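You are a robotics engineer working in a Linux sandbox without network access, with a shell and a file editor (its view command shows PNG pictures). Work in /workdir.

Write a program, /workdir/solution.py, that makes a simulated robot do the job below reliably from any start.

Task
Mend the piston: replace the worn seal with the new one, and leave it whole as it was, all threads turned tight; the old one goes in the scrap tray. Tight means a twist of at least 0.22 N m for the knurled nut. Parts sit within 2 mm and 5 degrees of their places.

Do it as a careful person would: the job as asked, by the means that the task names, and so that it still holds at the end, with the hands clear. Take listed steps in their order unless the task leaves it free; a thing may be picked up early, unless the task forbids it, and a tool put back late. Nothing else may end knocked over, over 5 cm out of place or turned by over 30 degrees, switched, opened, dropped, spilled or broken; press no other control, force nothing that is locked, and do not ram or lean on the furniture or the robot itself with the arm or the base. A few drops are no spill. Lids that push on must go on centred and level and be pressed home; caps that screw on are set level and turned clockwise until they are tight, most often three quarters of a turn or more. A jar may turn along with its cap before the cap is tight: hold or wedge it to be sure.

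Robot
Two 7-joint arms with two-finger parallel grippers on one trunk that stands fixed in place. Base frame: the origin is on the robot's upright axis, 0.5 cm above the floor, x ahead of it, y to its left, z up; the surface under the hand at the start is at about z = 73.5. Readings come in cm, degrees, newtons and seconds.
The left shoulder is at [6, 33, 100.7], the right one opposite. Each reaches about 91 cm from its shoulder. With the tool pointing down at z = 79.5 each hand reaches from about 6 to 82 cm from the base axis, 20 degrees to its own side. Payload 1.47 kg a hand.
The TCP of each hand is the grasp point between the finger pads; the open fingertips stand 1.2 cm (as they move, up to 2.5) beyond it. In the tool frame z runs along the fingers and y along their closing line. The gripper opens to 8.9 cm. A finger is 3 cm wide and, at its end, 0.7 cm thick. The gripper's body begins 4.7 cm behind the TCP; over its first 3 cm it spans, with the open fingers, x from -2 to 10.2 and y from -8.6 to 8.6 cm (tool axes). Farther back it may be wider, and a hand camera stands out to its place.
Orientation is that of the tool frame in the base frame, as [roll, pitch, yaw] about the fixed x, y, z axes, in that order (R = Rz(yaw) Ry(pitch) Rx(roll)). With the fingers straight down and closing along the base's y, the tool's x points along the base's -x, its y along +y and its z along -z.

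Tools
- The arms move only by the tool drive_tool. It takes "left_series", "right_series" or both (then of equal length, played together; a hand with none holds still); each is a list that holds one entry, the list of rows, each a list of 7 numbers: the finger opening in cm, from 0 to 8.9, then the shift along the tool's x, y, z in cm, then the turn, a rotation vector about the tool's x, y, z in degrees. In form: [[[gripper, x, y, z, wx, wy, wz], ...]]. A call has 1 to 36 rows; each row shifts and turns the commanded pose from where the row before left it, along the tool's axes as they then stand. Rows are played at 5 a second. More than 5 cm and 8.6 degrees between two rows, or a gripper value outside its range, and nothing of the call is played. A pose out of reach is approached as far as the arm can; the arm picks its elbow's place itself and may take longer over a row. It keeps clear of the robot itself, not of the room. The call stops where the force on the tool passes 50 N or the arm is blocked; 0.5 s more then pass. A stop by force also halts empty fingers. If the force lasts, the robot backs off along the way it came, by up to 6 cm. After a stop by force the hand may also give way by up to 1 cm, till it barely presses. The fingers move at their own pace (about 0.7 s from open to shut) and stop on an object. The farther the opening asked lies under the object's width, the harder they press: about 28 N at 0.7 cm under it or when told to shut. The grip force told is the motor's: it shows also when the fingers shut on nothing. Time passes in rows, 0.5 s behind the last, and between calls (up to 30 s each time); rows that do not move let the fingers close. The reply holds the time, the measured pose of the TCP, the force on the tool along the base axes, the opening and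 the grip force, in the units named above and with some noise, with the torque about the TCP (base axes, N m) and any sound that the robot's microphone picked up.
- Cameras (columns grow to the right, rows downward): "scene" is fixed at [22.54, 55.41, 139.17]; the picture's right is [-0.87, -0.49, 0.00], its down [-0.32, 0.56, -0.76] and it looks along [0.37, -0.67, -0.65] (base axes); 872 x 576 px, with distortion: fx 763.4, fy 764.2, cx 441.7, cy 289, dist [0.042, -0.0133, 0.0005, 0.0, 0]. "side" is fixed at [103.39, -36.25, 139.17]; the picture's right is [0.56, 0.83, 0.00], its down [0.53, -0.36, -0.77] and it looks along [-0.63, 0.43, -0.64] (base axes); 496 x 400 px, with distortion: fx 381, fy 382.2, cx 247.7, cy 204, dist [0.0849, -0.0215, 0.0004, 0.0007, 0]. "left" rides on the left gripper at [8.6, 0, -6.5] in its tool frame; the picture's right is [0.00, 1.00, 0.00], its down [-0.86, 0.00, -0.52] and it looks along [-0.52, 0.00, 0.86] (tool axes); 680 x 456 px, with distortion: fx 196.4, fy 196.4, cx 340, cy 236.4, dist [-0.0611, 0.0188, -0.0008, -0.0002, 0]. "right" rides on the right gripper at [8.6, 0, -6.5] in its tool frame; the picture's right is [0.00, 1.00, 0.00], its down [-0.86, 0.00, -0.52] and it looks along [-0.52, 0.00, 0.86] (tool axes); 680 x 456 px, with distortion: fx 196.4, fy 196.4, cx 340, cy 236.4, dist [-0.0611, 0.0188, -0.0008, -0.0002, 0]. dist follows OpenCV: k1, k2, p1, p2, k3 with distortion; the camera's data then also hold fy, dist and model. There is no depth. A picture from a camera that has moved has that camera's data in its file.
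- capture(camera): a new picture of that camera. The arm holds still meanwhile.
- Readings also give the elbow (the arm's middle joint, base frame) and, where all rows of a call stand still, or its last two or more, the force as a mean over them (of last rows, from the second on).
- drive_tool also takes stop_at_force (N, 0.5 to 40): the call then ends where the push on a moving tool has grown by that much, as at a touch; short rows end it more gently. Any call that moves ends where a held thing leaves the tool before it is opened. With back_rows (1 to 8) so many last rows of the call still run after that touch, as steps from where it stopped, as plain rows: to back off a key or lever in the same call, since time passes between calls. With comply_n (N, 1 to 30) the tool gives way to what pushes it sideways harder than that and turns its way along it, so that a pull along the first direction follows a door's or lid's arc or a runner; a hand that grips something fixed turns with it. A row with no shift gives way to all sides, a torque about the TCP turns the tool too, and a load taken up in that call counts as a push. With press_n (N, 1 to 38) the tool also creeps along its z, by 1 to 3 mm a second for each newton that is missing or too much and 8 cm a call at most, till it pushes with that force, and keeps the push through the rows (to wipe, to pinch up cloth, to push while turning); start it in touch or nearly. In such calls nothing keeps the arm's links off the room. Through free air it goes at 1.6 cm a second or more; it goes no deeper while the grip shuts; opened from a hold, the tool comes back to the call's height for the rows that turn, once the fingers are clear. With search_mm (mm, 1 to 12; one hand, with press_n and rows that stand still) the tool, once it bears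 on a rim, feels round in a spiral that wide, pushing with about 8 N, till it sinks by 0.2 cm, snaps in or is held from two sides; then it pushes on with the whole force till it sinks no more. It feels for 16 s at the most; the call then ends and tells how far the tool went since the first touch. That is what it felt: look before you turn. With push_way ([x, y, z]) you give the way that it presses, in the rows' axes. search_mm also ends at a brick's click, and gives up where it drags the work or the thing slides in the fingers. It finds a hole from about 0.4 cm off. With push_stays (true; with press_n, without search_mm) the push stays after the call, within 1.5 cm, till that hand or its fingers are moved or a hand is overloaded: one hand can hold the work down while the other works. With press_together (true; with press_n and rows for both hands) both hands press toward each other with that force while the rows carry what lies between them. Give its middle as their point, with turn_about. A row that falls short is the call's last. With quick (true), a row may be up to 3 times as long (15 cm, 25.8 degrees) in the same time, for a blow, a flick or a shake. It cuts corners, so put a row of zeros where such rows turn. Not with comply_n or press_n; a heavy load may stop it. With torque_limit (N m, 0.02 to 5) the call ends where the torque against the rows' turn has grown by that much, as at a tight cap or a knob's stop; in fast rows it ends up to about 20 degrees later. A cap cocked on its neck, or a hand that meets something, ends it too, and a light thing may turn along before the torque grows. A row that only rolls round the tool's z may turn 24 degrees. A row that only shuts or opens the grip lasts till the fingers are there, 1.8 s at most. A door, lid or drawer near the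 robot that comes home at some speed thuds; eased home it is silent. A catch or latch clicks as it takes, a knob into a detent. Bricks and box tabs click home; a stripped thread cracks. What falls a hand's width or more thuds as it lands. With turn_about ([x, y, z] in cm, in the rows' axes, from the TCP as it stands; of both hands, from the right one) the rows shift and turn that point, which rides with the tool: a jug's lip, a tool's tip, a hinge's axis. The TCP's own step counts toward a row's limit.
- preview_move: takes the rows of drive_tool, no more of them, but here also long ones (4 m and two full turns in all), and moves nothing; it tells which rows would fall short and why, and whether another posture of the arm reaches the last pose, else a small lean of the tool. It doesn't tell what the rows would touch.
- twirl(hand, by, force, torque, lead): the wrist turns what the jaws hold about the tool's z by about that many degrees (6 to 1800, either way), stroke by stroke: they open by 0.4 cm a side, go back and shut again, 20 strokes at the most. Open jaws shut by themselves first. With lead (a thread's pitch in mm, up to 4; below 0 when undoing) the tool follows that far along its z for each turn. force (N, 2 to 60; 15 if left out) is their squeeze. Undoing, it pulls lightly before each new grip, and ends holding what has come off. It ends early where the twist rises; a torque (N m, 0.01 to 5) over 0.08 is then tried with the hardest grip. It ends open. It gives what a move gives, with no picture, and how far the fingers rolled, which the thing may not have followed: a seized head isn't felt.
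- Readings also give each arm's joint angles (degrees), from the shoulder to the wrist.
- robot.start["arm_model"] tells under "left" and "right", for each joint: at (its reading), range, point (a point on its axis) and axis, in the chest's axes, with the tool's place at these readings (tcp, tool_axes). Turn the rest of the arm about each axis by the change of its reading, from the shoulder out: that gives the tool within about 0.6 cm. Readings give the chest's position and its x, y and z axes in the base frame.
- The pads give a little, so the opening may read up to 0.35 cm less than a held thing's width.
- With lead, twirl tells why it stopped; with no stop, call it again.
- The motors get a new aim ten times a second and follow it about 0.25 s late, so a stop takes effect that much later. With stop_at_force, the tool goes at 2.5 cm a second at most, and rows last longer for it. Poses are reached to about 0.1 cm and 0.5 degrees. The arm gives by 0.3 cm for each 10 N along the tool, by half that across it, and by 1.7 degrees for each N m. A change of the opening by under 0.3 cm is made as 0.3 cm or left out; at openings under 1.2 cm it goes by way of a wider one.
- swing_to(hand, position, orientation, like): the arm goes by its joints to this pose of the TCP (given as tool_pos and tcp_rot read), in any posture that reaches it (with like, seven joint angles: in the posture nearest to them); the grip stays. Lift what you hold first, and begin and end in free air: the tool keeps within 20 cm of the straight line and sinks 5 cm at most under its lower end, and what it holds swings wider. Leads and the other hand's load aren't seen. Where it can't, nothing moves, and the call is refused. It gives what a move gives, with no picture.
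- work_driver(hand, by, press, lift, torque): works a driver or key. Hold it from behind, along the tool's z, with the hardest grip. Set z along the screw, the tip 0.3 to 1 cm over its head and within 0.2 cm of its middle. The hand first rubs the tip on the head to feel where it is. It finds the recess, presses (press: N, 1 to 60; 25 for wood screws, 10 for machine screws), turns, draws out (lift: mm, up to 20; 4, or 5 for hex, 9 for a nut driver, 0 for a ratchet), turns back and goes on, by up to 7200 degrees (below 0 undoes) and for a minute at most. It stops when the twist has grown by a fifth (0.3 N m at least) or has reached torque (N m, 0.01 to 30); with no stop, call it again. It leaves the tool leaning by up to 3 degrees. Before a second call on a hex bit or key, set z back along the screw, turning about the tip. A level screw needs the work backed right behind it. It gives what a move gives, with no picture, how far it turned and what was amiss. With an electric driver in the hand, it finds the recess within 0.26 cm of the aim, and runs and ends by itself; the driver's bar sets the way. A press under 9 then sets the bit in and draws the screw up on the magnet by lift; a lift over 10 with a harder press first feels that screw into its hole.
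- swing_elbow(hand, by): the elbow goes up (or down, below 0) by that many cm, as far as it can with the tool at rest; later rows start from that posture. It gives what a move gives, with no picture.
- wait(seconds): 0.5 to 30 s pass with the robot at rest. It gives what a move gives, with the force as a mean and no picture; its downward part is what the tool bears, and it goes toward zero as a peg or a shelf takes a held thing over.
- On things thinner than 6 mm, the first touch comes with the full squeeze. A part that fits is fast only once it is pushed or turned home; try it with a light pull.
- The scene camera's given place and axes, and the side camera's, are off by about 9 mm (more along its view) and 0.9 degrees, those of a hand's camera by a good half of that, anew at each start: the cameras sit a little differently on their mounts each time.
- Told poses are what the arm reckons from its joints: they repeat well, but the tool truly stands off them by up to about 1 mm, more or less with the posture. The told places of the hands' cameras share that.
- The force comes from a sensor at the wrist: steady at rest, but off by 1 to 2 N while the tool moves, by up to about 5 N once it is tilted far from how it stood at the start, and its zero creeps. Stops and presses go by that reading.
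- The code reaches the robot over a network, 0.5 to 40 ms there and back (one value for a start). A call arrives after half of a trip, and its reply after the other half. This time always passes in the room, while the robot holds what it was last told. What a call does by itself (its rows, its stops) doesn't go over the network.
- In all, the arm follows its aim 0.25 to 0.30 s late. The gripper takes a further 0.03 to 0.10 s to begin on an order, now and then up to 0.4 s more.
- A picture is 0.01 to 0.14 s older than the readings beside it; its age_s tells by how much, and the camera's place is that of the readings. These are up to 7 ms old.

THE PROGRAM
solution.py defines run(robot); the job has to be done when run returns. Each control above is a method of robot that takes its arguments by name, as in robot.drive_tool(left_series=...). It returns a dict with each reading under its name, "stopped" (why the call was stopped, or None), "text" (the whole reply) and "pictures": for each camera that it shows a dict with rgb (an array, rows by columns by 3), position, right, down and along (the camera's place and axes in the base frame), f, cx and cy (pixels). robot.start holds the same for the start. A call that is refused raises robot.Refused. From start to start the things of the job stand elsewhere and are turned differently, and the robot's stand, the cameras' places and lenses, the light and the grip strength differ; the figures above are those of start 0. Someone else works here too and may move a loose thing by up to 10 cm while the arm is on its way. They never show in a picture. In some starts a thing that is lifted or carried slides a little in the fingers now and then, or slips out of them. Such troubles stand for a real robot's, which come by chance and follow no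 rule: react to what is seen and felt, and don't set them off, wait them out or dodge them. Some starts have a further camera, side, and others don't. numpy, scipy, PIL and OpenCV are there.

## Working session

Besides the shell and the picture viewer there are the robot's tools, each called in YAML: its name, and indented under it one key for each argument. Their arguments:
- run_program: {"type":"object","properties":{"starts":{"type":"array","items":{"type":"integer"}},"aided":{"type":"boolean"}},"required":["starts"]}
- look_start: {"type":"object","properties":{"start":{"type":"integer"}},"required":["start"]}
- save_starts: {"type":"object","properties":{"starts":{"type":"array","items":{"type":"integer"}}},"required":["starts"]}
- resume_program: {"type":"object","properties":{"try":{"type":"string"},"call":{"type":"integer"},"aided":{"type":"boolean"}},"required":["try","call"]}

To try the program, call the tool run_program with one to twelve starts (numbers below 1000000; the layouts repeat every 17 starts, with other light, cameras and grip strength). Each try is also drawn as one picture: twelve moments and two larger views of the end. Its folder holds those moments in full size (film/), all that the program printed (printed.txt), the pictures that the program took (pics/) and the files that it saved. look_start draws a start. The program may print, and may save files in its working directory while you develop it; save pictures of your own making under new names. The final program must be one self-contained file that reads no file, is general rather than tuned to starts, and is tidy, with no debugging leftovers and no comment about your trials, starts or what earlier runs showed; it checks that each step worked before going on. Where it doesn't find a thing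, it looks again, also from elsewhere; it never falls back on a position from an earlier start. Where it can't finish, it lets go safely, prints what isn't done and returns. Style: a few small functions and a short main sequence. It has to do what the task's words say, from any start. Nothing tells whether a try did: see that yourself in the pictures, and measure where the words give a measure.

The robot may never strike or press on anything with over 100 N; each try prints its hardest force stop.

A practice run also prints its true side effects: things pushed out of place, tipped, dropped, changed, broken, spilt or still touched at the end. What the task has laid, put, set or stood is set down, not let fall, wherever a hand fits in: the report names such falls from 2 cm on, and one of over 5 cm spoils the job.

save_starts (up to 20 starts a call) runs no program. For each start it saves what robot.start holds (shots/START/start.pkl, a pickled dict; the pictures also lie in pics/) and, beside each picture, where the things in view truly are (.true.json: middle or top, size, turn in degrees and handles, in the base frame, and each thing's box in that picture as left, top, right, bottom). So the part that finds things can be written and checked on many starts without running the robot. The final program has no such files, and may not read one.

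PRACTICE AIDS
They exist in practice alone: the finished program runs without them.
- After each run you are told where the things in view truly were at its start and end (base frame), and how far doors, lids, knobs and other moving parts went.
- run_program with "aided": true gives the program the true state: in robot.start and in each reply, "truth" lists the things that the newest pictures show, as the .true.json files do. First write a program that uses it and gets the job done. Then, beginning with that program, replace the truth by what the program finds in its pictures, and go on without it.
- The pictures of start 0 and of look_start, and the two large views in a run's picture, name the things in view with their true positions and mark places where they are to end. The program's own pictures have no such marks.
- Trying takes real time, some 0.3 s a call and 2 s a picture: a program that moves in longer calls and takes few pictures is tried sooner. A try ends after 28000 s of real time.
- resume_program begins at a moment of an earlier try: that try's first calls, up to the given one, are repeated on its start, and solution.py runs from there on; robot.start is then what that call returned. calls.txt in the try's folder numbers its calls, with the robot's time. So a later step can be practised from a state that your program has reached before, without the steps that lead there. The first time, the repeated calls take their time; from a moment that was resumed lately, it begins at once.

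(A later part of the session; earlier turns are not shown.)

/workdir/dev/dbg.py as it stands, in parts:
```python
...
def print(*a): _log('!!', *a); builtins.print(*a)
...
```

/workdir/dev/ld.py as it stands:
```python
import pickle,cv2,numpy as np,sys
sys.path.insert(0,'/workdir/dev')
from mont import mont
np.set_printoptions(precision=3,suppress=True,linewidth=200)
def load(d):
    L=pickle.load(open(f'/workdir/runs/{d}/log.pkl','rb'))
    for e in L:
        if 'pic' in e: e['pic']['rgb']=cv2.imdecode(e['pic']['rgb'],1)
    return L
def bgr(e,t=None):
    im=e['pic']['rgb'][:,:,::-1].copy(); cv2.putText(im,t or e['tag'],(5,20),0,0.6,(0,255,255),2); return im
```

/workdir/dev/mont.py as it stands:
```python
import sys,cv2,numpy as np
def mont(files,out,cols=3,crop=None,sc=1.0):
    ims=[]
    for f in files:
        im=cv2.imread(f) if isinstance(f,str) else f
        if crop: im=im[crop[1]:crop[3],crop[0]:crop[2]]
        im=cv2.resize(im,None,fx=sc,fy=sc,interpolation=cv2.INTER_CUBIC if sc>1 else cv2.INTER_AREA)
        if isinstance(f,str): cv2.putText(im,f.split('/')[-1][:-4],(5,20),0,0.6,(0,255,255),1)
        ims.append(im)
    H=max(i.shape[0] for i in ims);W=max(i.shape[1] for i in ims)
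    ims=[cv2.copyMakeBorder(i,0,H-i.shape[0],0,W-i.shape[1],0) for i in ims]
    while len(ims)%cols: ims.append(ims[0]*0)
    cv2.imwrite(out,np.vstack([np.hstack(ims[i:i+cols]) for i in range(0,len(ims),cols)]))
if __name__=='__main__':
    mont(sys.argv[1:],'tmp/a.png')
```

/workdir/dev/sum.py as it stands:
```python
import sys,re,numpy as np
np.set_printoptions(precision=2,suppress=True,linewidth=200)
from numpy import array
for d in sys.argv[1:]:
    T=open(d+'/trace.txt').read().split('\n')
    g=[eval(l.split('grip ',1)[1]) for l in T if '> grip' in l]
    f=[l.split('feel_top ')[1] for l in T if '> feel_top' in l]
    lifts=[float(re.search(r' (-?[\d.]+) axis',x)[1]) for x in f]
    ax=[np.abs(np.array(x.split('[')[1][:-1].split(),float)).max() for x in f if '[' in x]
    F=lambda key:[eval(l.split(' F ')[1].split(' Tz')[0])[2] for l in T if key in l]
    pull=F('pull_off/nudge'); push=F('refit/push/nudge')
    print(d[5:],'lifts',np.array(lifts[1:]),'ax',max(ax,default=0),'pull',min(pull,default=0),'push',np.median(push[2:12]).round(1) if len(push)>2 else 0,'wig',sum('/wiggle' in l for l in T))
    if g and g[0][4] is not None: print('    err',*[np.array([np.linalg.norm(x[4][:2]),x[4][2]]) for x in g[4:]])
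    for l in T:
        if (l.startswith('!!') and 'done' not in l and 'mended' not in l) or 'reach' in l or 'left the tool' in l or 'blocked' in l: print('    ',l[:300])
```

run_program:
  starts: [12,14,15,16,19,22,28,35]
  aided: true

```text
start 12: the program ran to its end; ended at 649 s after 227 calls; force stops 0; side effects: none; picture: runs/011_start12/film.png
truly, at the start (base frame, cm): filler piston middle [62.1, 3.3, 80.0], turned -115.0 degrees; seal middle [47.8, -17.8, 75.0], turned -92.0 degrees; guide ring middle [62.1, 3.3, 83.6], turned -115.0 degrees; end plate middle [62.1, 3.3, 84.7], turned -115.0 degrees; knurled nut middle [62.1, 3.3, 86.1], turned -115.0 degrees; worn seal middle [62.1, 3.3, 82.4], turned -115.0 degrees; scrap tray top [66.8, 24.1, 74.4], turned -121.0 degrees; service tray middle [47.8, -17.8, 74.6], turned -92.0 degrees; scrap tray middle [66.8, 24.1, 75.5], turned -121.0 degrees
truly, at the end (base frame, cm): filler piston middle [62.1, 3.3, 80.0], turned -115.0 degrees; seal middle [62.1, 3.3, 82.4], turned -86.0 degrees; guide ring middle [62.1, 3.3, 83.6], turned -121.0 degrees; end plate middle [62.0, 3.3, 84.7], turned -116.0 degrees; knurled nut middle [62.1, 3.3, 86.1], turned 28.0 degrees; worn seal middle [66.5, 24.0, 75.0], turned -96.0 degrees; scrap tray top [66.8, 24.1, 74.4], turned -121.0 degrees; service tray middle [47.8, -17.8, 74.6], turned -92.0 degrees; scrap tray middle [66.8, 24.1, 75.5], turned -121.0 degrees
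done

start 14: the program ran to its end; ended at 644 s after 242 calls; force stops 0; side effects: none; picture: runs/011_start14/film.png
truly, at the start (base frame, cm): filler piston middle [56.3, 9.6, 80.6], turned -83.0 degrees; seal middle [52.4, -15.8, 75.6], turned -79.0 degrees; guide ring middle [56.3, 9.6, 84.2], turned -83.0 degrees; end plate middle [56.3, 9.6, 85.3], turned -83.0 degrees; knurled nut middle [56.3, 9.6, 86.7], turned -83.0 degrees; worn seal middle [56.3, 9.6, 83.0], turned -83.0 degrees; scrap tray top [53.8, 28.6, 75.0], turned -78.0 degrees; scrap tray middle [53.8, 28.6, 76.1], turned -78.0 degrees; service tray middle [52.4, -15.8, 75.2], turned -79.0 degrees; piston leaflet middle [80.1, 16.8, 87.9], turned -83.0 degrees
truly, at the end (base frame, cm): filler piston middle [56.3, 9.6, 80.6], turned -83.0 degrees; seal middle [56.3, 9.6, 83.0], turned -64.0 degrees; guide ring middle [56.3, 9.6, 84.2], turned -82.0 degrees; end plate middle [56.4, 9.6, 85.3], turned -83.0 degrees; knurled nut middle [56.3, 9.6, 86.7], turned -108.0 degrees; worn seal middle [53.9, 28.5, 75.6], turned -63.0 degrees; scrap tray top [53.8, 28.6, 75.0], turned -78.0 degrees; scrap tray middle [53.8, 28.6, 76.1], turned -78.0 degrees; service tray middle [52.4, -15.7, 75.2], turned -79.0 degrees
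done

start 15: the program ran to its end; ended at 657 s after 228 calls; force stops 0; side effects: none; picture: runs/011_start15/film.png
truly, at the start (base frame, cm): filler piston middle [43.8, 17.9, 80.2], turned -75.0 degrees; seal middle [48.3, -6.7, 75.2], turned -105.0 degrees; guide ring middle [43.8, 17.9, 83.8], turned -75.0 degrees; end plate middle [43.8, 17.9, 84.9], turned -75.0 degrees; knurled nut middle [43.8, 17.9, 86.3], turned -75.0 degrees; worn seal middle [43.8, 17.9, 82.6], turned -75.0 degrees; scrap tray top [47.2, 33.8, 74.6], turned -80.0 degrees; scrap tray middle [47.2, 33.8, 75.7], turned -80.0 degrees; service tray middle [48.3, -6.7, 74.8], turned -105.0 degrees
truly, at the end (base frame, cm): filler piston middle [43.8, 17.9, 80.2], turned -75.0 degrees; seal middle [43.9, 17.9, 82.6], turned -93.0 degrees; guide ring middle [43.8, 17.9, 83.8], turned -75.0 degrees; end plate middle [43.8, 17.9, 84.9], turned -75.0 degrees; knurled nut middle [43.8, 17.9, 86.3], turned 82.0 degrees; worn seal middle [47.2, 33.8, 75.2], turned -22.0 degrees; scrap tray top [47.3, 33.8, 74.6], turned -80.0 degrees; scrap tray middle [47.3, 33.8, 75.7], turned -80.0 degrees; service tray middle [48.3, -6.7, 74.8], turned -105.0 degrees
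done

start 16: the program ran to its end; ended at 831 s after 315 calls; force stops 0; side effects: none; picture: runs/011_start16/film.png
truly, at the start (base frame, cm): filler piston middle [68.8, 3.8, 79.0], turned -87.0 degrees; seal middle [54.1, -21.3, 74.1], turned -86.0 degrees; guide ring middle [68.8, 3.8, 82.7], turned -87.0 degrees; end plate middle [68.8, 3.8, 83.8], turned -87.0 degrees; knurled nut middle [68.8, 3.8, 85.2], turned -87.0 degrees; worn seal middle [68.8, 3.8, 81.5], turned -87.0 degrees; scrap tray top [59.8, 21.5, 73.5], turned -89.0 degrees; service tray middle [54.1, -21.3, 73.7], turned -86.0 degrees; scrap tray middle [59.8, 21.5, 74.6], turned -89.0 degrees
truly, at the end (base frame, cm): filler piston middle [68.8, 3.8, 79.0], turned -87.0 degrees; seal middle [68.9, 3.8, 81.5], turned -55.0 degrees; guide ring middle [68.8, 3.8, 82.7], turned -95.0 degrees; end plate middle [68.8, 3.8, 83.8], turned -88.0 degrees; knurled nut middle [68.8, 3.8, 85.2], turned 77.0 degrees; worn seal middle [59.6, 21.2, 74.1], turned -74.0 degrees; scrap tray top [59.8, 21.5, 73.5], turned -89.0 degrees; service tray middle [54.1, -21.3, 73.7], turned -86.0 degrees; scrap tray middle [59.8, 21.5, 74.6], turned -89.0 degrees
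put_aside: the guide ring is not in the fingers
refit: the guide ring is not in the fingers
refit: the guide ring does not go on
done

start 19: the program ran to its end; ended at 670 s after 242 calls; force stops 0; side effects: none; picture: runs/011_start19/film.png
truly, at the start (base frame, cm): filler piston middle [60.6, 11.7, 79.3], turned -61.0 degrees; seal middle [47.1, -15.3, 74.3], turned -85.0 degrees; guide ring middle [60.6, 11.7, 82.9], turned -61.0 degrees; end plate middle [60.6, 11.7, 84.0], turned -61.0 degrees; knurled nut middle [60.6, 11.7, 85.4], turned -61.0 degrees; worn seal middle [60.6, 11.7, 81.7], turned -61.0 degrees; scrap tray top [50.4, 31.2, 73.7], turned -70.0 degrees; scrap tray middle [50.4, 31.2, 74.8], turned -70.0 degrees; service tray middle [47.1, -15.3, 73.9], turned -85.0 degrees
truly, at the end (base frame, cm): filler piston middle [60.6, 11.7, 79.3], turned -61.0 degrees; seal middle [60.7, 11.7, 81.7], turned -68.0 degrees; guide ring middle [60.6, 11.8, 82.9], turned -61.0 degrees; end plate middle [60.6, 11.8, 84.0], turned -61.0 degrees; knurled nut middle [60.6, 11.7, 85.4], turned 84.0 degrees; worn seal middle [50.5, 31.2, 74.3], turned -43.0 degrees; scrap tray top [50.4, 31.2, 73.7], turned -70.0 degrees; scrap tray middle [50.4, 31.2, 74.8], turned -70.0 degrees; service tray middle [47.1, -15.3, 73.9], turned -85.0 degrees
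refit: the guide ring is not in the fingers
done

start 22: the program ran to its end; ended at 631 s after 224 calls; force stops 0; side effects: none; picture: runs/011_start22/film.png
truly, at the start (base frame, cm): filler piston middle [57.4, -19.7, 80.2], turned -71.0 degrees; seal middle [43.5, -41.4, 75.2], turned -107.0 degrees; guide ring middle [57.4, -19.7, 83.8], turned -71.0 degrees; end plate middle [57.4, -19.7, 84.9], turned -71.0 degrees; knurled nut middle [57.4, -19.7, 86.3], turned -71.0 degrees; worn seal middle [57.4, -19.7, 82.6], turned -71.0 degrees; scrap tray top [57.0, 2.3, 74.6], turned -107.0 degrees; service tray middle [43.5, -41.4, 74.8], turned -107.0 degrees; scrap tray middle [57.0, 2.3, 75.7], turned -107.0 degrees
truly, at the end (base frame, cm): filler piston middle [57.4, -19.7, 80.2], turned -71.0 degrees; seal middle [57.4, -19.7, 82.6], turned -80.0 degrees; guide ring middle [57.4, -19.7, 83.8], turned -71.0 degrees; end plate middle [57.4, -19.7, 84.9], turned -68.0 degrees; knurled nut middle [57.4, -19.7, 86.3], turned -95.0 degrees; worn seal middle [57.0, 2.3, 75.2], turned -50.0 degrees; scrap tray top [57.1, 2.3, 74.6], turned -107.0 degrees; service tray middle [43.5, -41.4, 74.8], turned -107.0 degrees
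done

start 28: the program ran to its end; ended at 678 s after 250 calls; force stops 0; side effects: none; picture: runs/011_start28/film.png
truly, at the start (base frame, cm): filler piston middle [63.5, 4.1, 80.3], turned -104.0 degrees; seal middle [72.8, -21.1, 75.4], turned -64.0 degrees; guide ring middle [63.5, 4.1, 84.0], turned -104.0 degrees; end plate middle [63.5, 4.1, 85.1], turned -104.0 degrees; knurled nut middle [63.5, 4.1, 86.5], turned -104.0 degrees; worn seal middle [63.5, 4.1, 82.8], turned -104.0 degrees; scrap tray top [65.9, 23.4, 74.8], turned -90.0 degrees; scrap tray middle [65.9, 23.4, 75.9], turned -90.0 degrees; service tray middle [72.8, -21.1, 75.0], turned -64.0 degrees
truly, at the end (base frame, cm): filler piston middle [63.5, 4.1, 80.3], turned -104.0 degrees; seal middle [63.5, 4.1, 82.8], turned -42.0 degrees; guide ring middle [63.5, 4.1, 84.0], turned -102.0 degrees; end plate middle [63.4, 4.1, 85.1], turned -104.0 degrees; knurled nut middle [63.5, 4.1, 86.5], turned 50.0 degrees; worn seal middle [65.7, 23.2, 75.4], turned -87.0 degrees; scrap tray top [65.9, 23.4, 74.8], turned -90.0 degrees; scrap tray middle [65.9, 23.4, 75.9], turned -90.0 degrees
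done

start 35: the program ran to its end; ended at 639 s after 241 calls; force stops 0; side effects: none; picture: runs/011_start35/film.png
truly, at the start (base frame, cm): filler piston middle [43.0, 1.4, 80.0], turned -113.0 degrees; seal middle [42.4, -24.6, 75.1], turned -107.0 degrees; guide ring middle [43.0, 1.4, 83.7], turned -113.0 degrees; end plate middle [43.0, 1.4, 84.8], turned -113.0 degrees; knurled nut middle [43.0, 1.4, 86.2], turned -113.0 degrees; worn seal middle [43.0, 1.4, 82.5], turned -113.0 degrees; scrap tray top [45.9, 21.1, 74.5], turned -83.0 degrees; scrap tray middle [45.9, 21.1, 75.6], turned -83.0 degrees; service tray middle [42.4, -24.6, 74.7], turned -107.0 degrees
truly, at the end (base frame, cm): filler piston middle [43.0, 1.4, 80.0], turned -113.0 degrees; seal middle [43.0, 1.4, 82.5], turned -77.0 degrees; guide ring middle [43.0, 1.4, 83.7], turned -113.0 degrees; end plate middle [43.0, 1.5, 84.8], turned -108.0 degrees; knurled nut middle [43.0, 1.4, 86.2], turned -142.0 degrees; worn seal middle [46.3, 21.1, 75.1], turned -94.0 degrees; scrap tray top [46.0, 21.1, 74.5], turned -83.0 degrees; service tray middle [42.4, -24.5, 74.7], turned -107.0 degrees; scrap tray middle [46.0, 21.1, 75.6], turned -83.0 degrees
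done
```

```bash
cd /workdir; python3 dev/sum.py runs/011* | cut -c1-250; for s in 16 19; do grep -nE "'guide ring': |!!" runs/011_start$s/trace.txt | sed -E "s/.*('guide ring': \([^)]*\)).*/\1/" | tr '\n' ' '; echo; done
```

```text
011_start12 lifts [0.02 0.03 0.03 0.05 0.06 0.05 0.02 0.  ] ax 0.08 pull -11.9 push 7.6 wig 2
    err [0.09 0.05] [0.09 0.2 ] [0.03 0.11] [ 0.13 -0.02]
011_start14 lifts [ 0.01  0.02  0.04 -0.05  0.03  0.04  0.01 -0.01] ax 0.12 pull -8.7 push 10.6 wig 2
    err [0.09 0.15] [0.01 0.13] [0.04 0.19] [0.06 0.13]
011_start15 lifts [0.   0.02 0.03 0.03 0.02 0.01 0.04 0.  ] ax 0.1 pull -12.1 push 10.1 wig 2
    err [ 0.12 -0.03] [0.08 0.1 ] [0.05 0.07] [ 0.11 -0.06]
011_start16 lifts [-0.03  0.01  0.01 -0.    0.02 -0.    0.01 -0.03] ax 0.14 pull -10.6 push 13.8 wig 3
    err [0.14 0.04] [0.09 0.02] [0.18 0.04] [0.16 0.12] [0.13 0.17] [0.15 0.15] [0.21 0.11] [ 0.21 -0.03]
     83 267.5 put_aside/set_down/descend l [49.93, 9.97, 77.15] [-179.9, -0.2, -172.5] F [-0.2, 0.0, -0.2] Tz 0.0 w 3.4 gf 0.0 j7 -130.4 row 27 (left hand): the held thing left the tool; the commanded pose is now the measured one
     !! put_aside: the guide ring is not in the fingers
     212 514.1 refit/fetch/take/rise/move l [50.03, 9.87, 79.0] [179.8, -0.3, -172.6] F [-0.5, 0.1, 0.1] Tz -0.02 w 3.4 gf 0.0 j7 -144.1 row 8 (left hand): the held thing left the tool; the commanded pose is now the measured one
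     !! refit: the guide ring is not in the fingers
     !! refit: the guide ring does not go on
011_start19 lifts [0.   0.04 0.03 0.03 0.03 0.04 0.05 0.01] ax 0.16 pull -11.6 push 9.0 wig 3
    err [ 0.14 -0.11] [0.15 0.07] [0.19 0.05] [0.18 0.1 ] [ 0.17 -0.01]
     165 416.5 refit/fetch/take/rise/move l [40.88, 4.33, 89.38] [-179.9, -0.1, -179.3] F [-0.1, 0.5, 0.7] Tz 0.0 w 3.44 gf 0.1 j7 -139.1 row 28 (left hand): the held thing left the tool; the commanded pose is now the measured one heard: thud
     !! refit: the guide ring is not in the fingers
011_start22 lifts [ 0.    0.02  0.03  0.04  0.01 -0.    0.02 -0.01] ax 0.03 pull -6.5 push 12.6 wig 2
    err [0.02 0.04] [0.05 0.06] [0.04 0.1 ] [0.07 0.02]
011_start28 lifts [ 0.01  0.03  0.01  0.02 -0.02  0.04  0.02  0.  ] ax 0.12 pull -7.9 push 8.3 wig 2
    err [0.02 0.03] [0.11 0.14] [0.2  0.07] [0.18 0.05]
011_start35 lifts [0.01 0.05 0.05 0.07 0.04 0.04 0.01 0.03] ax 0.11 pull -13.3 push 8.8 wig 2
    err [ 0.13 -0.04] [0.09 0.02] [0.05 0.06] [ 0.07 -0.11]
'guide ring': ([68.8, 3.8, 82.7], -87.0, 0) 'guide ring': ([56.8, 3.9, 92.7], -94.0, 0) 97:!! put_aside: the guide ring is not in the fingers 'guide ring': ([49.8, 10.0, 73.7], -98.0, 0) 'guide ring': ([56.8, 3.8, 92.5], -100.0, 0) 'guide ring': ([49.9, 10.0, 73.7], -98.0, 0) 242:!! refit: the guide ring is not in the fingers 'guide ring': ([50.1, 10.3, 73.7], -98.0, 0) 'guide ring': ([68.8, 3.8, 87.7], -96.0, 0) 264:!! refit: the guide ring does not go on 'guide ring': ([56.8, 3.8, 92.0], -100.0, 0) 'guide ring': ([50.0, 10.0, 73.7], -38.0, 0) 'guide ring': ([68.9, 3.7, 87.5], -95.0, 0) 'guide ring': ([68.9, 3.8, 82.7], -95.0, 0) 'guide ring': ([68.8, 3.8, 82.7], -95.0, 0) 363:!! done 
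'guide ring': ([60.6, 11.7, 82.9], -61.0, 0) 'guide ring': ([48.5, 11.7, 92.9], -66.0, 0) 'guide ring': ([41.0, 4.2, 73.9], -74.0, 0) 189:!! refit: the guide ring is not in the fingers 'guide ring': ([41.0, 2.9, 73.9], -74.0, 0) 'guide ring': ([60.6, 11.9, 87.3], -61.0, 1) 'guide ring': ([60.6, 11.8, 82.9], -61.0, 0) 280:!! done 
```

```bash
cd /workdir && sed -n '88,97p;236,264p' runs/011_start16/trace.txt | sed -E "s/\[-?1[78][0-9.]+, ([-0-9.]+), [-0-9.]+\]//; s/Tz [-0-9.]+//; s/j7 [-0-9.]+//" | cut -c1-190; cat runs/011_start19/printed.txt; ls runs/011_start19
```

```text
76 252.2 put_aside/take/take_off/set_jaws l [68.98, 3.76, 86.57]  F [-0.5, 0.0, -0.3]  w 7.32 gf 0.0  
77 254.0 put_aside/take/take_off/descend l [68.93, 3.87, 84.61]  F [-0.4, -0.3, -0.3]  w 7.32 gf 0.1  
78 255.4 put_aside/take/take_off/grip/set_jaws l [68.93, 3.86, 84.64]  F [-0.7, -0.9, 0.1]  w 5.07 gf 27.4  
   > grip ('guide ring', 'hold', array([ 0.  , -0.  ,  2.46]), 'err', array([ 0.14, -0.  ,  0.05]))
79 258.5 put_aside/take/rise/move l [69.0, 3.82, 89.52]  F [-0.1, -0.3, -0.7]  w 5.04 gf 28.1  
80 260.3 put_aside/free_spot/peek/move l [56.87, 3.81, 94.65]  F [-0.4, -0.3, -0.5]  w 5.04 gf 27.6  
      {'guide ring': ([56.8, 3.9, 92.7], -94.0, 0)}
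82 261.9 put_aside/set_down/travel/move l [49.94, 10.04, 89.6]  F [-0.5, -0.3, -1.0]  w 5.04 gf 28.0  
83 267.5 put_aside/set_down/descend l [49.93, 9.97, 77.15]  F [-0.2, 0.0, -0.2]  w 3.4 gf 0.0  row 27 (left hand): the held thing left the tool; the commanded pose is now the measured one
!! put_aside: the guide ring is not in the fingers
208 507.8 refit/fetch/take/pick_up/find/descend l [50.05, 9.87, 80.62]  F [-0.1, 0.3, -0.1]  w 7.28 gf 0.1  
   > spot_part ('guide ring', (array([50.  ,  9.87, 73.26]), 0.96))
210 510.8 refit/fetch/take/pick_up/descend l [50.02, 9.9, 75.59]  F [-0.3, -0.2, -0.4]  w 7.28 gf 0.1  
211 512.4 refit/fetch/take/pick_up/grip/set_jaws l [50.02, 9.9, 75.59]  F [-0.3, -0.1, -0.2]  w 4.92 gf 27.3  
   > grip ('guide ring', 'hold', array([-0.02, -0.  ,  2.37]), 'err', array([ 0.12, -0.1 ,  0.12]))
212 514.1 refit/fetch/take/rise/move l [50.03, 9.87, 79.0]  F [-0.5, 0.1, 0.1]  w 3.4 gf 0.0  row 8 (left hand): the held thing left the tool; the commanded pose is now the measured one
!! refit: the guide ring is not in the fingers
213 515.7 empty_hand/set_jaws l [50.02, 9.87, 78.98]  F [-0.4, -0.2, -0.3]  w 6.48 gf 0.0  
214 521.1 empty_hand/rise/move l [50.08, 9.83, 89.55]  F [-0.1, -0.2, -0.4]  w 6.48 gf 0.0  
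215 522.2 refit/fetch/take/pick_up/find/visit/search/peek/move l [50.08, 9.92, 89.66]  F [-0.3, 0.0, -0.3]  w 7.28 gf 0.1  
      {'guide ring': ([50.1, 10.3, 73.7], -98.0, 0)}
   > spot_part ('guide ring', (array([50.2 , 10.22, 73.29]), 0.99))
217 523.5 refit/fetch/take/pick_up/find/travel/move l [50.2, 10.2, 89.64]  F [-0.2, 0.0, -0.2]  w 7.28 gf 0.1  
218 528.1 refit/fetch/take/pick_up/find/descend l [50.1, 10.21, 80.66]  F [-0.5, -0.3, -0.1]  w 7.28 gf 0.1  
   > spot_part ('guide ring', (array([50.18, 10.2 , 73.27]), 0.94))
220 531.1 refit/fetch/take/pick_up/descend l [50.3, 10.27, 75.7]  F [-0.2, -0.3, -0.2]  w 7.28 gf 0.1  
221 532.7 refit/fetch/take/pick_up/grip/set_jaws l [50.31, 10.27, 75.69]  F [-0.2, -0.1, -0.2]  w 4.92 gf 28.3  
   > grip ('guide ring', 'hold', array([ 0.12, -0.  ,  2.43]), 'err', array([ 0.09, -0.09,  0.17]))
222 539.3 refit/fetch/take/rise/move l [50.23, 10.18, 89.79]  F [-0.3, -0.3, -0.6]  w 4.92 gf 28.0  
223 541.2 refit/visit_piston/visit/search/peek/move l [68.92, 3.77, 89.7]  F [-0.1, -0.1, -0.7]  w 4.92 gf 27.7  
      {'guide ring': ([68.8, 3.8, 87.7], -96.0, 0)}
   > spot_piston ('', (array([ 68.96,   3.79,  75.14, 183.3 ]), 1.0))
225 542.9 refit/travel/move l [69.02, 3.78, 89.57]  F [-0.3, -0.2, -0.6]  w 4.92 gf 27.8  
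226 545.2 refit/descend l [69.18, 3.78, 86.51]  F [0.1, -0.2, -0.7]  w 4.92 gf 27.8  
227 546.5 refit/descend l [69.13, 3.81, 86.22]  F [-0.8, 0.1, -0.1]  w 4.92 gf 28.0  row 4 (left hand): touch
228 547.5 refit/descend/nudge l [69.1, 3.81, 86.19]  F [-1.6, 0.3, 2.2]  w 4.92 gf 27.5  
229 552.8 refit/wiggle l [69.01, 3.84, 85.29]  F [-2.7, 0.1, 2.1]  w 4.92 gf 27.9  
230 553.8 refit/push/nudge l [69.01, 3.84, 85.29]  F [-1.5, 0.5, 4.0]  w 4.92 gf 28.0  
!! refit: the guide ring does not go on
refit: the guide ring is not in the fingers
done
calls.txt
film
film.png
log.pkl
pics
printed.txt
solution.py
trace.txt
```

```bash
cd /workdir && python3 -c "
import sys;sys.path.insert(0,'dev')
from ld import *
L=load('011_start16')
ims=[]
for e in L:
    w=e['read']['left_width']
    if e['h']=='left' and e['read']['left_grip_force']>5:
        n=min(('guide ring','end plate','seal','worn seal','knurled nut'),key=lambda n:np.linalg.norm(np.array(e['truth'][n][0])-e['read']['left_tool_pos']))
        d=np.array(e['truth'][n][0])-e['read']['left_tool_pos']; print(e['n'],n,d,e['truth'][n][2],w)
        im=e['pic']['rgb'][200:370,250:430,::-1].copy(); cv2.putText(im,str(e['n']),(3,14),0,.5,(0,255,255),1); ims.append(im)
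mont(ims,'tmp/a.png',5,sc=1.6)
"
```

```text
45 knurled nut [ 0.    0.01 -1.81] 1 3.36
63 end plate [-0.07  0.03 -2.06] 1 4.77
81 guide ring [-0.07  0.09 -1.95] 0 5.04
95 guide ring [-0.12  0.01 -2.08] 0 4.92
122 worn seal [-0.13 -0.05 -1.84] 0 5.17
174 seal [-0.12 -0.01 -1.94] 1 4.48
224 guide ring [-0.12  0.03 -2.  ] 0 4.92
233 guide ring [-0.13 -0.01 -2.58] 0 4.92
249 guide ring [-0.08 -0.02 -2.1 ] 0 4.92
273 end plate [-0.04  0.01 -2.19] 0 4.77
295 knurled nut [-0.22 -0.07 -1.75] 0 3.36
```

View /workdir/tmp/a.png

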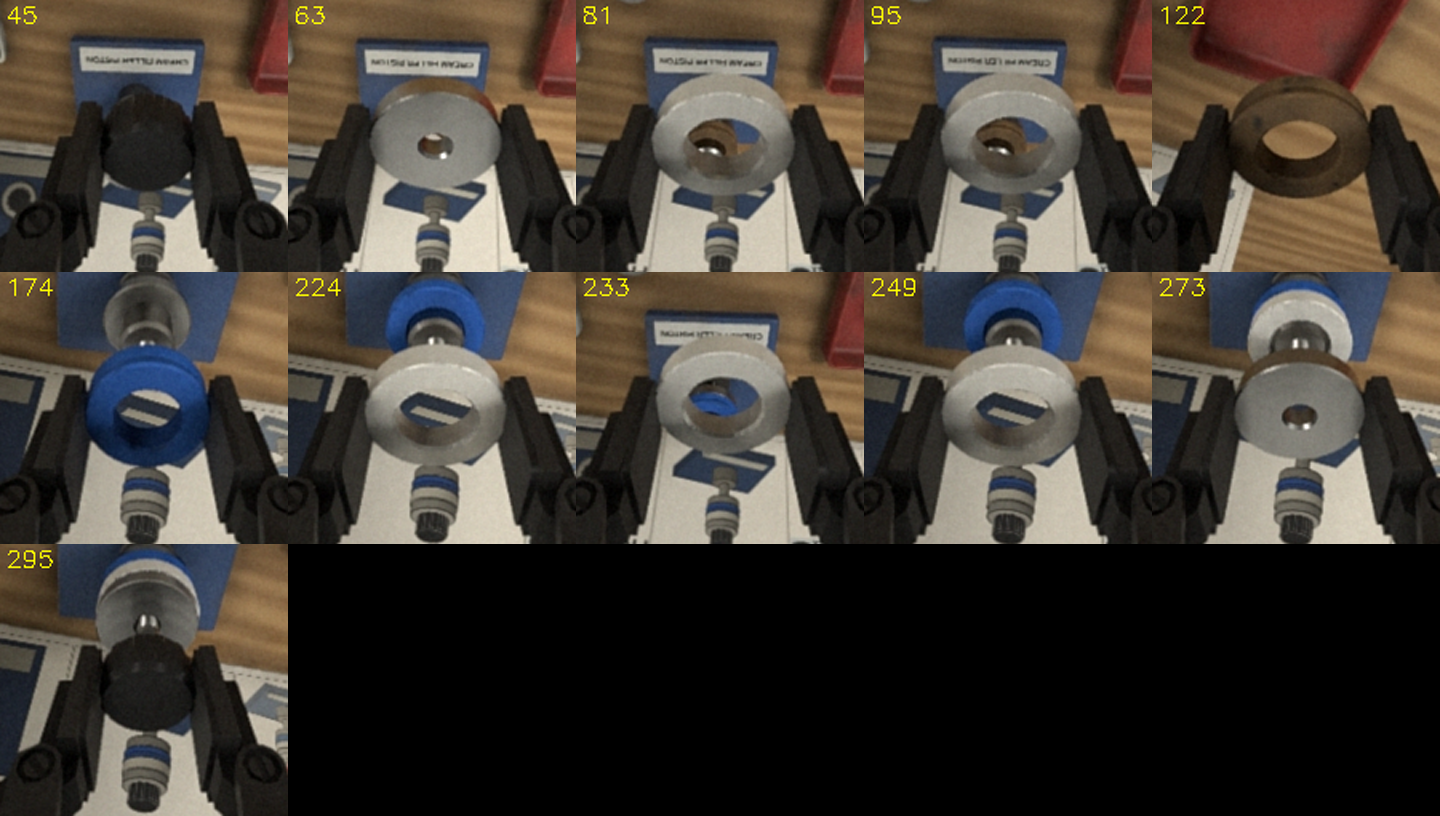

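```bash
cd /workdir && for s in 4 6 7 8 9 10; do echo $s $(grep -E "^turn" runs/009_start$s/trace.txt | sed -E 's/^turn t [0-9.]+ \[[^]]*\] \[[^,]*,[^,]*, ([^]]*)\].* T \[[^,]*,[^,]*, ([^]]*)\].*/\1:\2/') "| nut yaw" $(grep -oE "'knurled nut': \([^)]*\)" runs/009_start$s/trace.txt | sed -E 's/.*\], ([-0-9.]+),.*/\1/' | (head -1; tail -2) ) $(grep -oE "'knurled nut': \([^)]*\)" runs/009_start$s/trace.txt | sed -E 's/.*\], ([-0-9.]+),.*/\1/' | tail -2); done; tail -12 runs/011_start16/calls.txt; grep twirl runs/011_start16/trace.txt | cut -c1-250
```

```text
4 -110.3:0.37 -111.4:0.36 -112.4:0.35 -113.4:0.38 -114.4:0.42 -115.4:0.43 -116.4:0.44 -117.4:0.43 | nut yaw -83.0 59.0 52.0
6 46.9:0.32 45.7:0.34 45.0:0.35 43.9:0.27 42.7:0.35 41.6:0.38 41.0:0.37 39.8:0.36 | nut yaw -88.0 -119.0 -126.0
7 -100.6:0.28 -101.4:0.34 -102.6:0.31 -103.8:0.34 -104.5:0.37 -105.7:0.37 -106.4:0.41 -107.6:0.36 | nut yaw -81.0 64.0 57.0
8 59.7:0.33 58.9:0.39 57.7:0.32 56.6:0.33 55.9:0.42 54.8:0.33 53.8:0.35 52.7:0.37 | nut yaw -81.0 -105.0 -112.0
9 62.0:0.31 60.7:0.29 60.1:0.32 58.8:0.3 58.0:0.4 56.8:0.31 56.1:0.43 54.9:0.37 | nut yaw -76.0 -103.0 -110.0
10 60.5:0.34 59.4:0.38 58.3:0.37 57.3:0.39 56.7:0.44 55.6:0.35 54.6:0.4 53.6:0.35 | nut yaw -71.0 -104.0 -112.0
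304 765.9 s twirl
305 815.9 s twirl
306 817.3 s drive_tool
307 819.5 s drive_tool
308 821.6 s drive_tool
309 821.6 s capture
310 823.2 s drive_tool
311 824.9 s drive_tool
312 825.8 s drive_tool
313 827.4 s drive_tool
314 829.0 s drive_tool
315 831.4 s swing_to
40 126.6 put_aside/take/take_off/twirl l [68.93, 3.81, 87.38] [179.8, 0.1, 140.6] F [-0.2, 0.2, -0.3] Tz 0.0 w 5.07 gf 0.1 j7 157.1  fingers rolled: -1030.0 strokes: 6
41 173.5 put_aside/take/take_off/twirl l [68.85, 3.87, 88.14] [179.7, 0.1, 141.1] F [-0.3, -0.1, -0.8] Tz 0.0 w 3.36 gf 27.9 j7 158.8 it has come off its thread and is still held fingers rolled: -540.0 strokes: 4
304 765.9 refit/twirl l [68.82, 3.81, 87.24] [179.7, 0.9, 169.9] F [-0.7, -0.5, -0.8] Tz 0.0 w 5.07 gf 0.0 j7 -155.9  fingers rolled: 920.0 strokes: 6
305 815.9 refit/twirl l [68.85, 3.79, 87.06] [-179.7, 0.7, -131.5] F [-0.6, -0.4, -0.6] Tz 0.01 w 5.07 gf 0.0 j7 -99.9 the twist at the wrist rose to the torque asked for fingers rolled: 488.0 strokes: 5
```

```bash
cd /workdir && cat > solution.py <<'E'
def run(robot):
    d=lambda rows:robot.drive_tool(left_series=[rows])
    r=d([[5,0,0,0,0,0,-10]]*3); print(r['left_wrist_torque']); r=d([[0,0,0,0,0,0,0]]*3); print(r['left_wrist_torque'],r['left_tcp_rot'])
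    o=[]
    for i in range(14):
        r=d([[0,0,0,0,0,0,0.5]]*2); o.append((r['left_tcp_rot'][2],r['left_wrist_torque'][2]))
    print(o)
E
```

```text
(no output)
```

resume_program:
  try: "011_start16"
  call: 305

```text
start 16: the program ran to its end; ended at 832 s after 16 calls; force stops 0; side effects: wj nut is still touched; picture: runs/012_start16/film.png
truly, at the start (base frame, cm): filler piston middle [68.8, 3.8, 79.0], turned -87.0 degrees; seal middle [54.1, -21.3, 74.1], turned -86.0 degrees; guide ring middle [68.8, 3.8, 82.7], turned -87.0 degrees; end plate middle [68.8, 3.8, 83.8], turned -87.0 degrees; knurled nut middle [68.8, 3.8, 85.2], turned -87.0 degrees; worn seal middle [68.8, 3.8, 81.5], turned -87.0 degrees; scrap tray top [59.8, 21.5, 73.5], turned -89.0 degrees; service tray middle [54.1, -21.3, 73.7], turned -86.0 degrees; scrap tray middle [59.8, 21.5, 74.6], turned -89.0 degrees
truly, at the end (base frame, cm): filler piston middle [68.8, 3.8, 79.0], turned -87.0 degrees; seal middle [68.9, 3.8, 81.5], turned -56.0 degrees; guide ring middle [68.8, 3.8, 82.7], turned -100.0 degrees; end plate middle [68.8, 3.8, 83.8], turned -94.0 degrees; knurled nut middle [68.8, 3.8, 85.2], turned 67.0 degrees; worn seal middle [59.6, 21.2, 74.1], turned -74.0 degrees; scrap tray top [59.8, 21.5, 73.5], turned -89.0 degrees; piston leaflet middle [88.5, 3.8, 86.4], turned -92.0 degrees; scrap tray middle [59.8, 21.5, 74.6], turned -89.0 degrees; service tray middle [54.1, -21.3, 73.7], turned -86.0 degrees
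[0.07, -0.08, -0.01]
[0.1, -0.08, -0.01] [-179.5, 0.4, -101.5]
[(-102.0, 0.3), (-102.9, 0.35), (-104.2, 0.3), (-104.9, 0.35), (-106.1, 0.35), (-106.8, 0.35), (-107.9, 0.32), (-109.0, 0.32), (-110.1, 0.35), (-110.9, 0.31), (-112.1, 0.34), (-112.8, 0.38), (-113.9, 0.31), (-115.0, 0.32)]
```

```bash
cd /workdir && cat > solution.py <<'E'
def run(robot):
    d=lambda rows:robot.drive_tool(left_series=[rows])
    def tr():
        t=robot.capture(camera='left')['truth']; t=t['things'] if isinstance(t,dict) else t
        print({o['name']:o['yaw'] for o in t if o['name'] in('knurled nut','end plate','filler piston')})
    d([[5,0,0,0,0,0,0]]*3); r=d([[5,0,0,0,0,0,-10]]*6); r=d([[0,0,0,0,0,0,0]]*3); tr()
    for step,n in((1,5),(-5,24),(5,40)):
        o=[]
        for i in range(n):
            r=d([[0,0,0,0,0,0,step/2]]*2); o.append(r['left_wrist_torque'][2])
            if o[-1]>0.5: break
        print(step,o); tr()
E
```

```text
(no output)
```

resume_program:
  try: "011_start16"
  call: 305
  aided: true

```text
start 16: the program ran to its end; ended at 879 s after 68 calls; force stops 0; side effects: wj nut is still touched; picture: runs/013_start16/film.png
truly, at the start (base frame, cm): filler piston middle [68.8, 3.8, 79.0], turned -87.0 degrees; seal middle [54.1, -21.3, 74.1], turned -86.0 degrees; guide ring middle [68.8, 3.8, 82.7], turned -87.0 degrees; end plate middle [68.8, 3.8, 83.8], turned -87.0 degrees; knurled nut middle [68.8, 3.8, 85.2], turned -87.0 degrees; worn seal middle [68.8, 3.8, 81.5], turned -87.0 degrees; scrap tray top [59.8, 21.5, 73.5], turned -89.0 degrees; service tray middle [54.1, -21.3, 73.7], turned -86.0 degrees; scrap tray middle [59.8, 21.5, 74.6], turned -89.0 degrees
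truly, at the end (base frame, cm): filler piston middle [68.8, 3.8, 79.0], turned -87.0 degrees; seal middle [68.9, 3.8, 81.5], turned -56.0 degrees; guide ring middle [68.8, 3.8, 82.7], turned -99.0 degrees; end plate middle [68.8, 3.8, 83.8], turned -94.0 degrees; knurled nut middle [68.8, 3.8, 85.2], turned 50.0 degrees; worn seal middle [59.6, 21.2, 74.1], turned -74.0 degrees; scrap tray top [59.8, 21.5, 73.5], turned -89.0 degrees; piston leaflet middle [88.5, 3.8, 86.4], turned -92.0 degrees; scrap tray middle [59.8, 21.5, 74.6], turned -89.0 degrees; service tray middle [54.1, -21.3, 73.7], turned -86.0 degrees
{'filler piston': -87.0, 'end plate': -88.0, 'knurled nut': 77.0}
1 [0.31, 0.27, 0.35, 0.35, 0.3]
{'filler piston': -87.0, 'end plate': -90.0, 'knurled nut': 72.0}
-5 [-0.28, -0.23, -0.25, -0.2, -0.2, -0.16, -0.14, -0.12, -0.15, -0.07, -0.03, -0.04, -0.03, -0.03, -0.05, -0.03, -0.01, -0.03, -0.01, -0.04, -0.03, -0.03, -0.04, -0.02]
{'filler piston': -87.0, 'end plate': -88.0, 'knurled nut': -170.0}
5 [0.02, 0.01, 0.01, 0.02, 0.02, 0.0, 0.01, 0.02, 0.02, 0.01, 0.02, 0.01, 0.03, 0.04, 0.02, 0.03, 0.15, 0.24, 0.25, 0.26, 0.24, 0.32, 0.3, 0.33, 0.39, 0.38, 0.3, 0.26, 0.15, 0.46, 0.45, 0.51]
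{'filler piston': -87.0, 'end plate': -94.0, 'knurled nut': 50.0}
```

resume_program:
  try: "011_start16"
  call: 39
  aided: true

```text
start 16: the program ran to its end; ended at 122 s after 72 calls; force stops 0; side effects: wj nut is still touched; picture: runs/014_start16/film.png
truly, at the start (base frame, cm): filler piston middle [68.8, 3.8, 79.0], turned -87.0 degrees; seal middle [54.1, -21.3, 74.1], turned -86.0 degrees; guide ring middle [68.8, 3.8, 82.7], turned -87.0 degrees; end plate middle [68.8, 3.8, 83.8], turned -87.0 degrees; knurled nut middle [68.8, 3.8, 85.2], turned -87.0 degrees; worn seal middle [68.8, 3.8, 81.5], turned -87.0 degrees; scrap tray top [59.8, 21.5, 73.5], turned -89.0 degrees; service tray middle [54.1, -21.3, 73.7], turned -86.0 degrees; scrap tray middle [59.8, 21.5, 74.6], turned -89.0 degrees
truly, at the end (base frame, cm): filler piston middle [68.8, 3.8, 79.0], turned -87.0 degrees; seal middle [54.1, -21.3, 74.1], turned -86.0 degrees; guide ring middle [68.8, 3.8, 82.7], turned -93.0 degrees; end plate middle [68.8, 3.8, 83.8], turned -95.0 degrees; knurled nut middle [68.8, 3.8, 85.2], turned -129.0 degrees; worn seal middle [68.8, 3.8, 81.5], turned -89.0 degrees; scrap tray top [59.8, 21.5, 73.5], turned -89.0 degrees; piston leaflet middle [88.5, 3.8, 86.4], turned -92.0 degrees; scrap tray middle [59.8, 21.5, 74.6], turned -89.0 degrees; service tray middle [54.1, -21.3, 73.7], turned -86.0 degrees
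{'filler piston': -87.0, 'end plate': -87.0, 'knurled nut': -87.0}
1 [0.17, 0.23, 0.29, 0.26, 0.31]
{'filler piston': -87.0, 'end plate': -88.0, 'knurled nut': -91.0}
-5 [-0.21, -0.23, -0.18, -0.16, -0.16, -0.11, -0.07, -0.05, -0.05, -0.02, -0.03, -0.03, -0.04, -0.03, -0.03, -0.02, -0.03, -0.02, -0.04, -0.03, -0.02, -0.04, -0.02, -0.04]
{'filler piston': -87.0, 'end plate': -87.0, 'knurled nut': 27.0}
5 [0.04, 0.03, 0.03, 0.03, 0.03, 0.02, 0.03, 0.03, 0.02, 0.02, 0.01, 0.01, 0.01, 0.01, 0.01, 0.02, 0.03, 0.03, 0.09, 0.2, 0.21, 0.19, 0.24, 0.25, 0.33, 0.31, 0.37, 0.41, 0.35, 0.47, 0.43, 0.37, 0.34, 0.24, 0.39, 0.53]
{'filler piston': -87.0, 'end plate': -95.0, 'knurled nut': -129.0}
```

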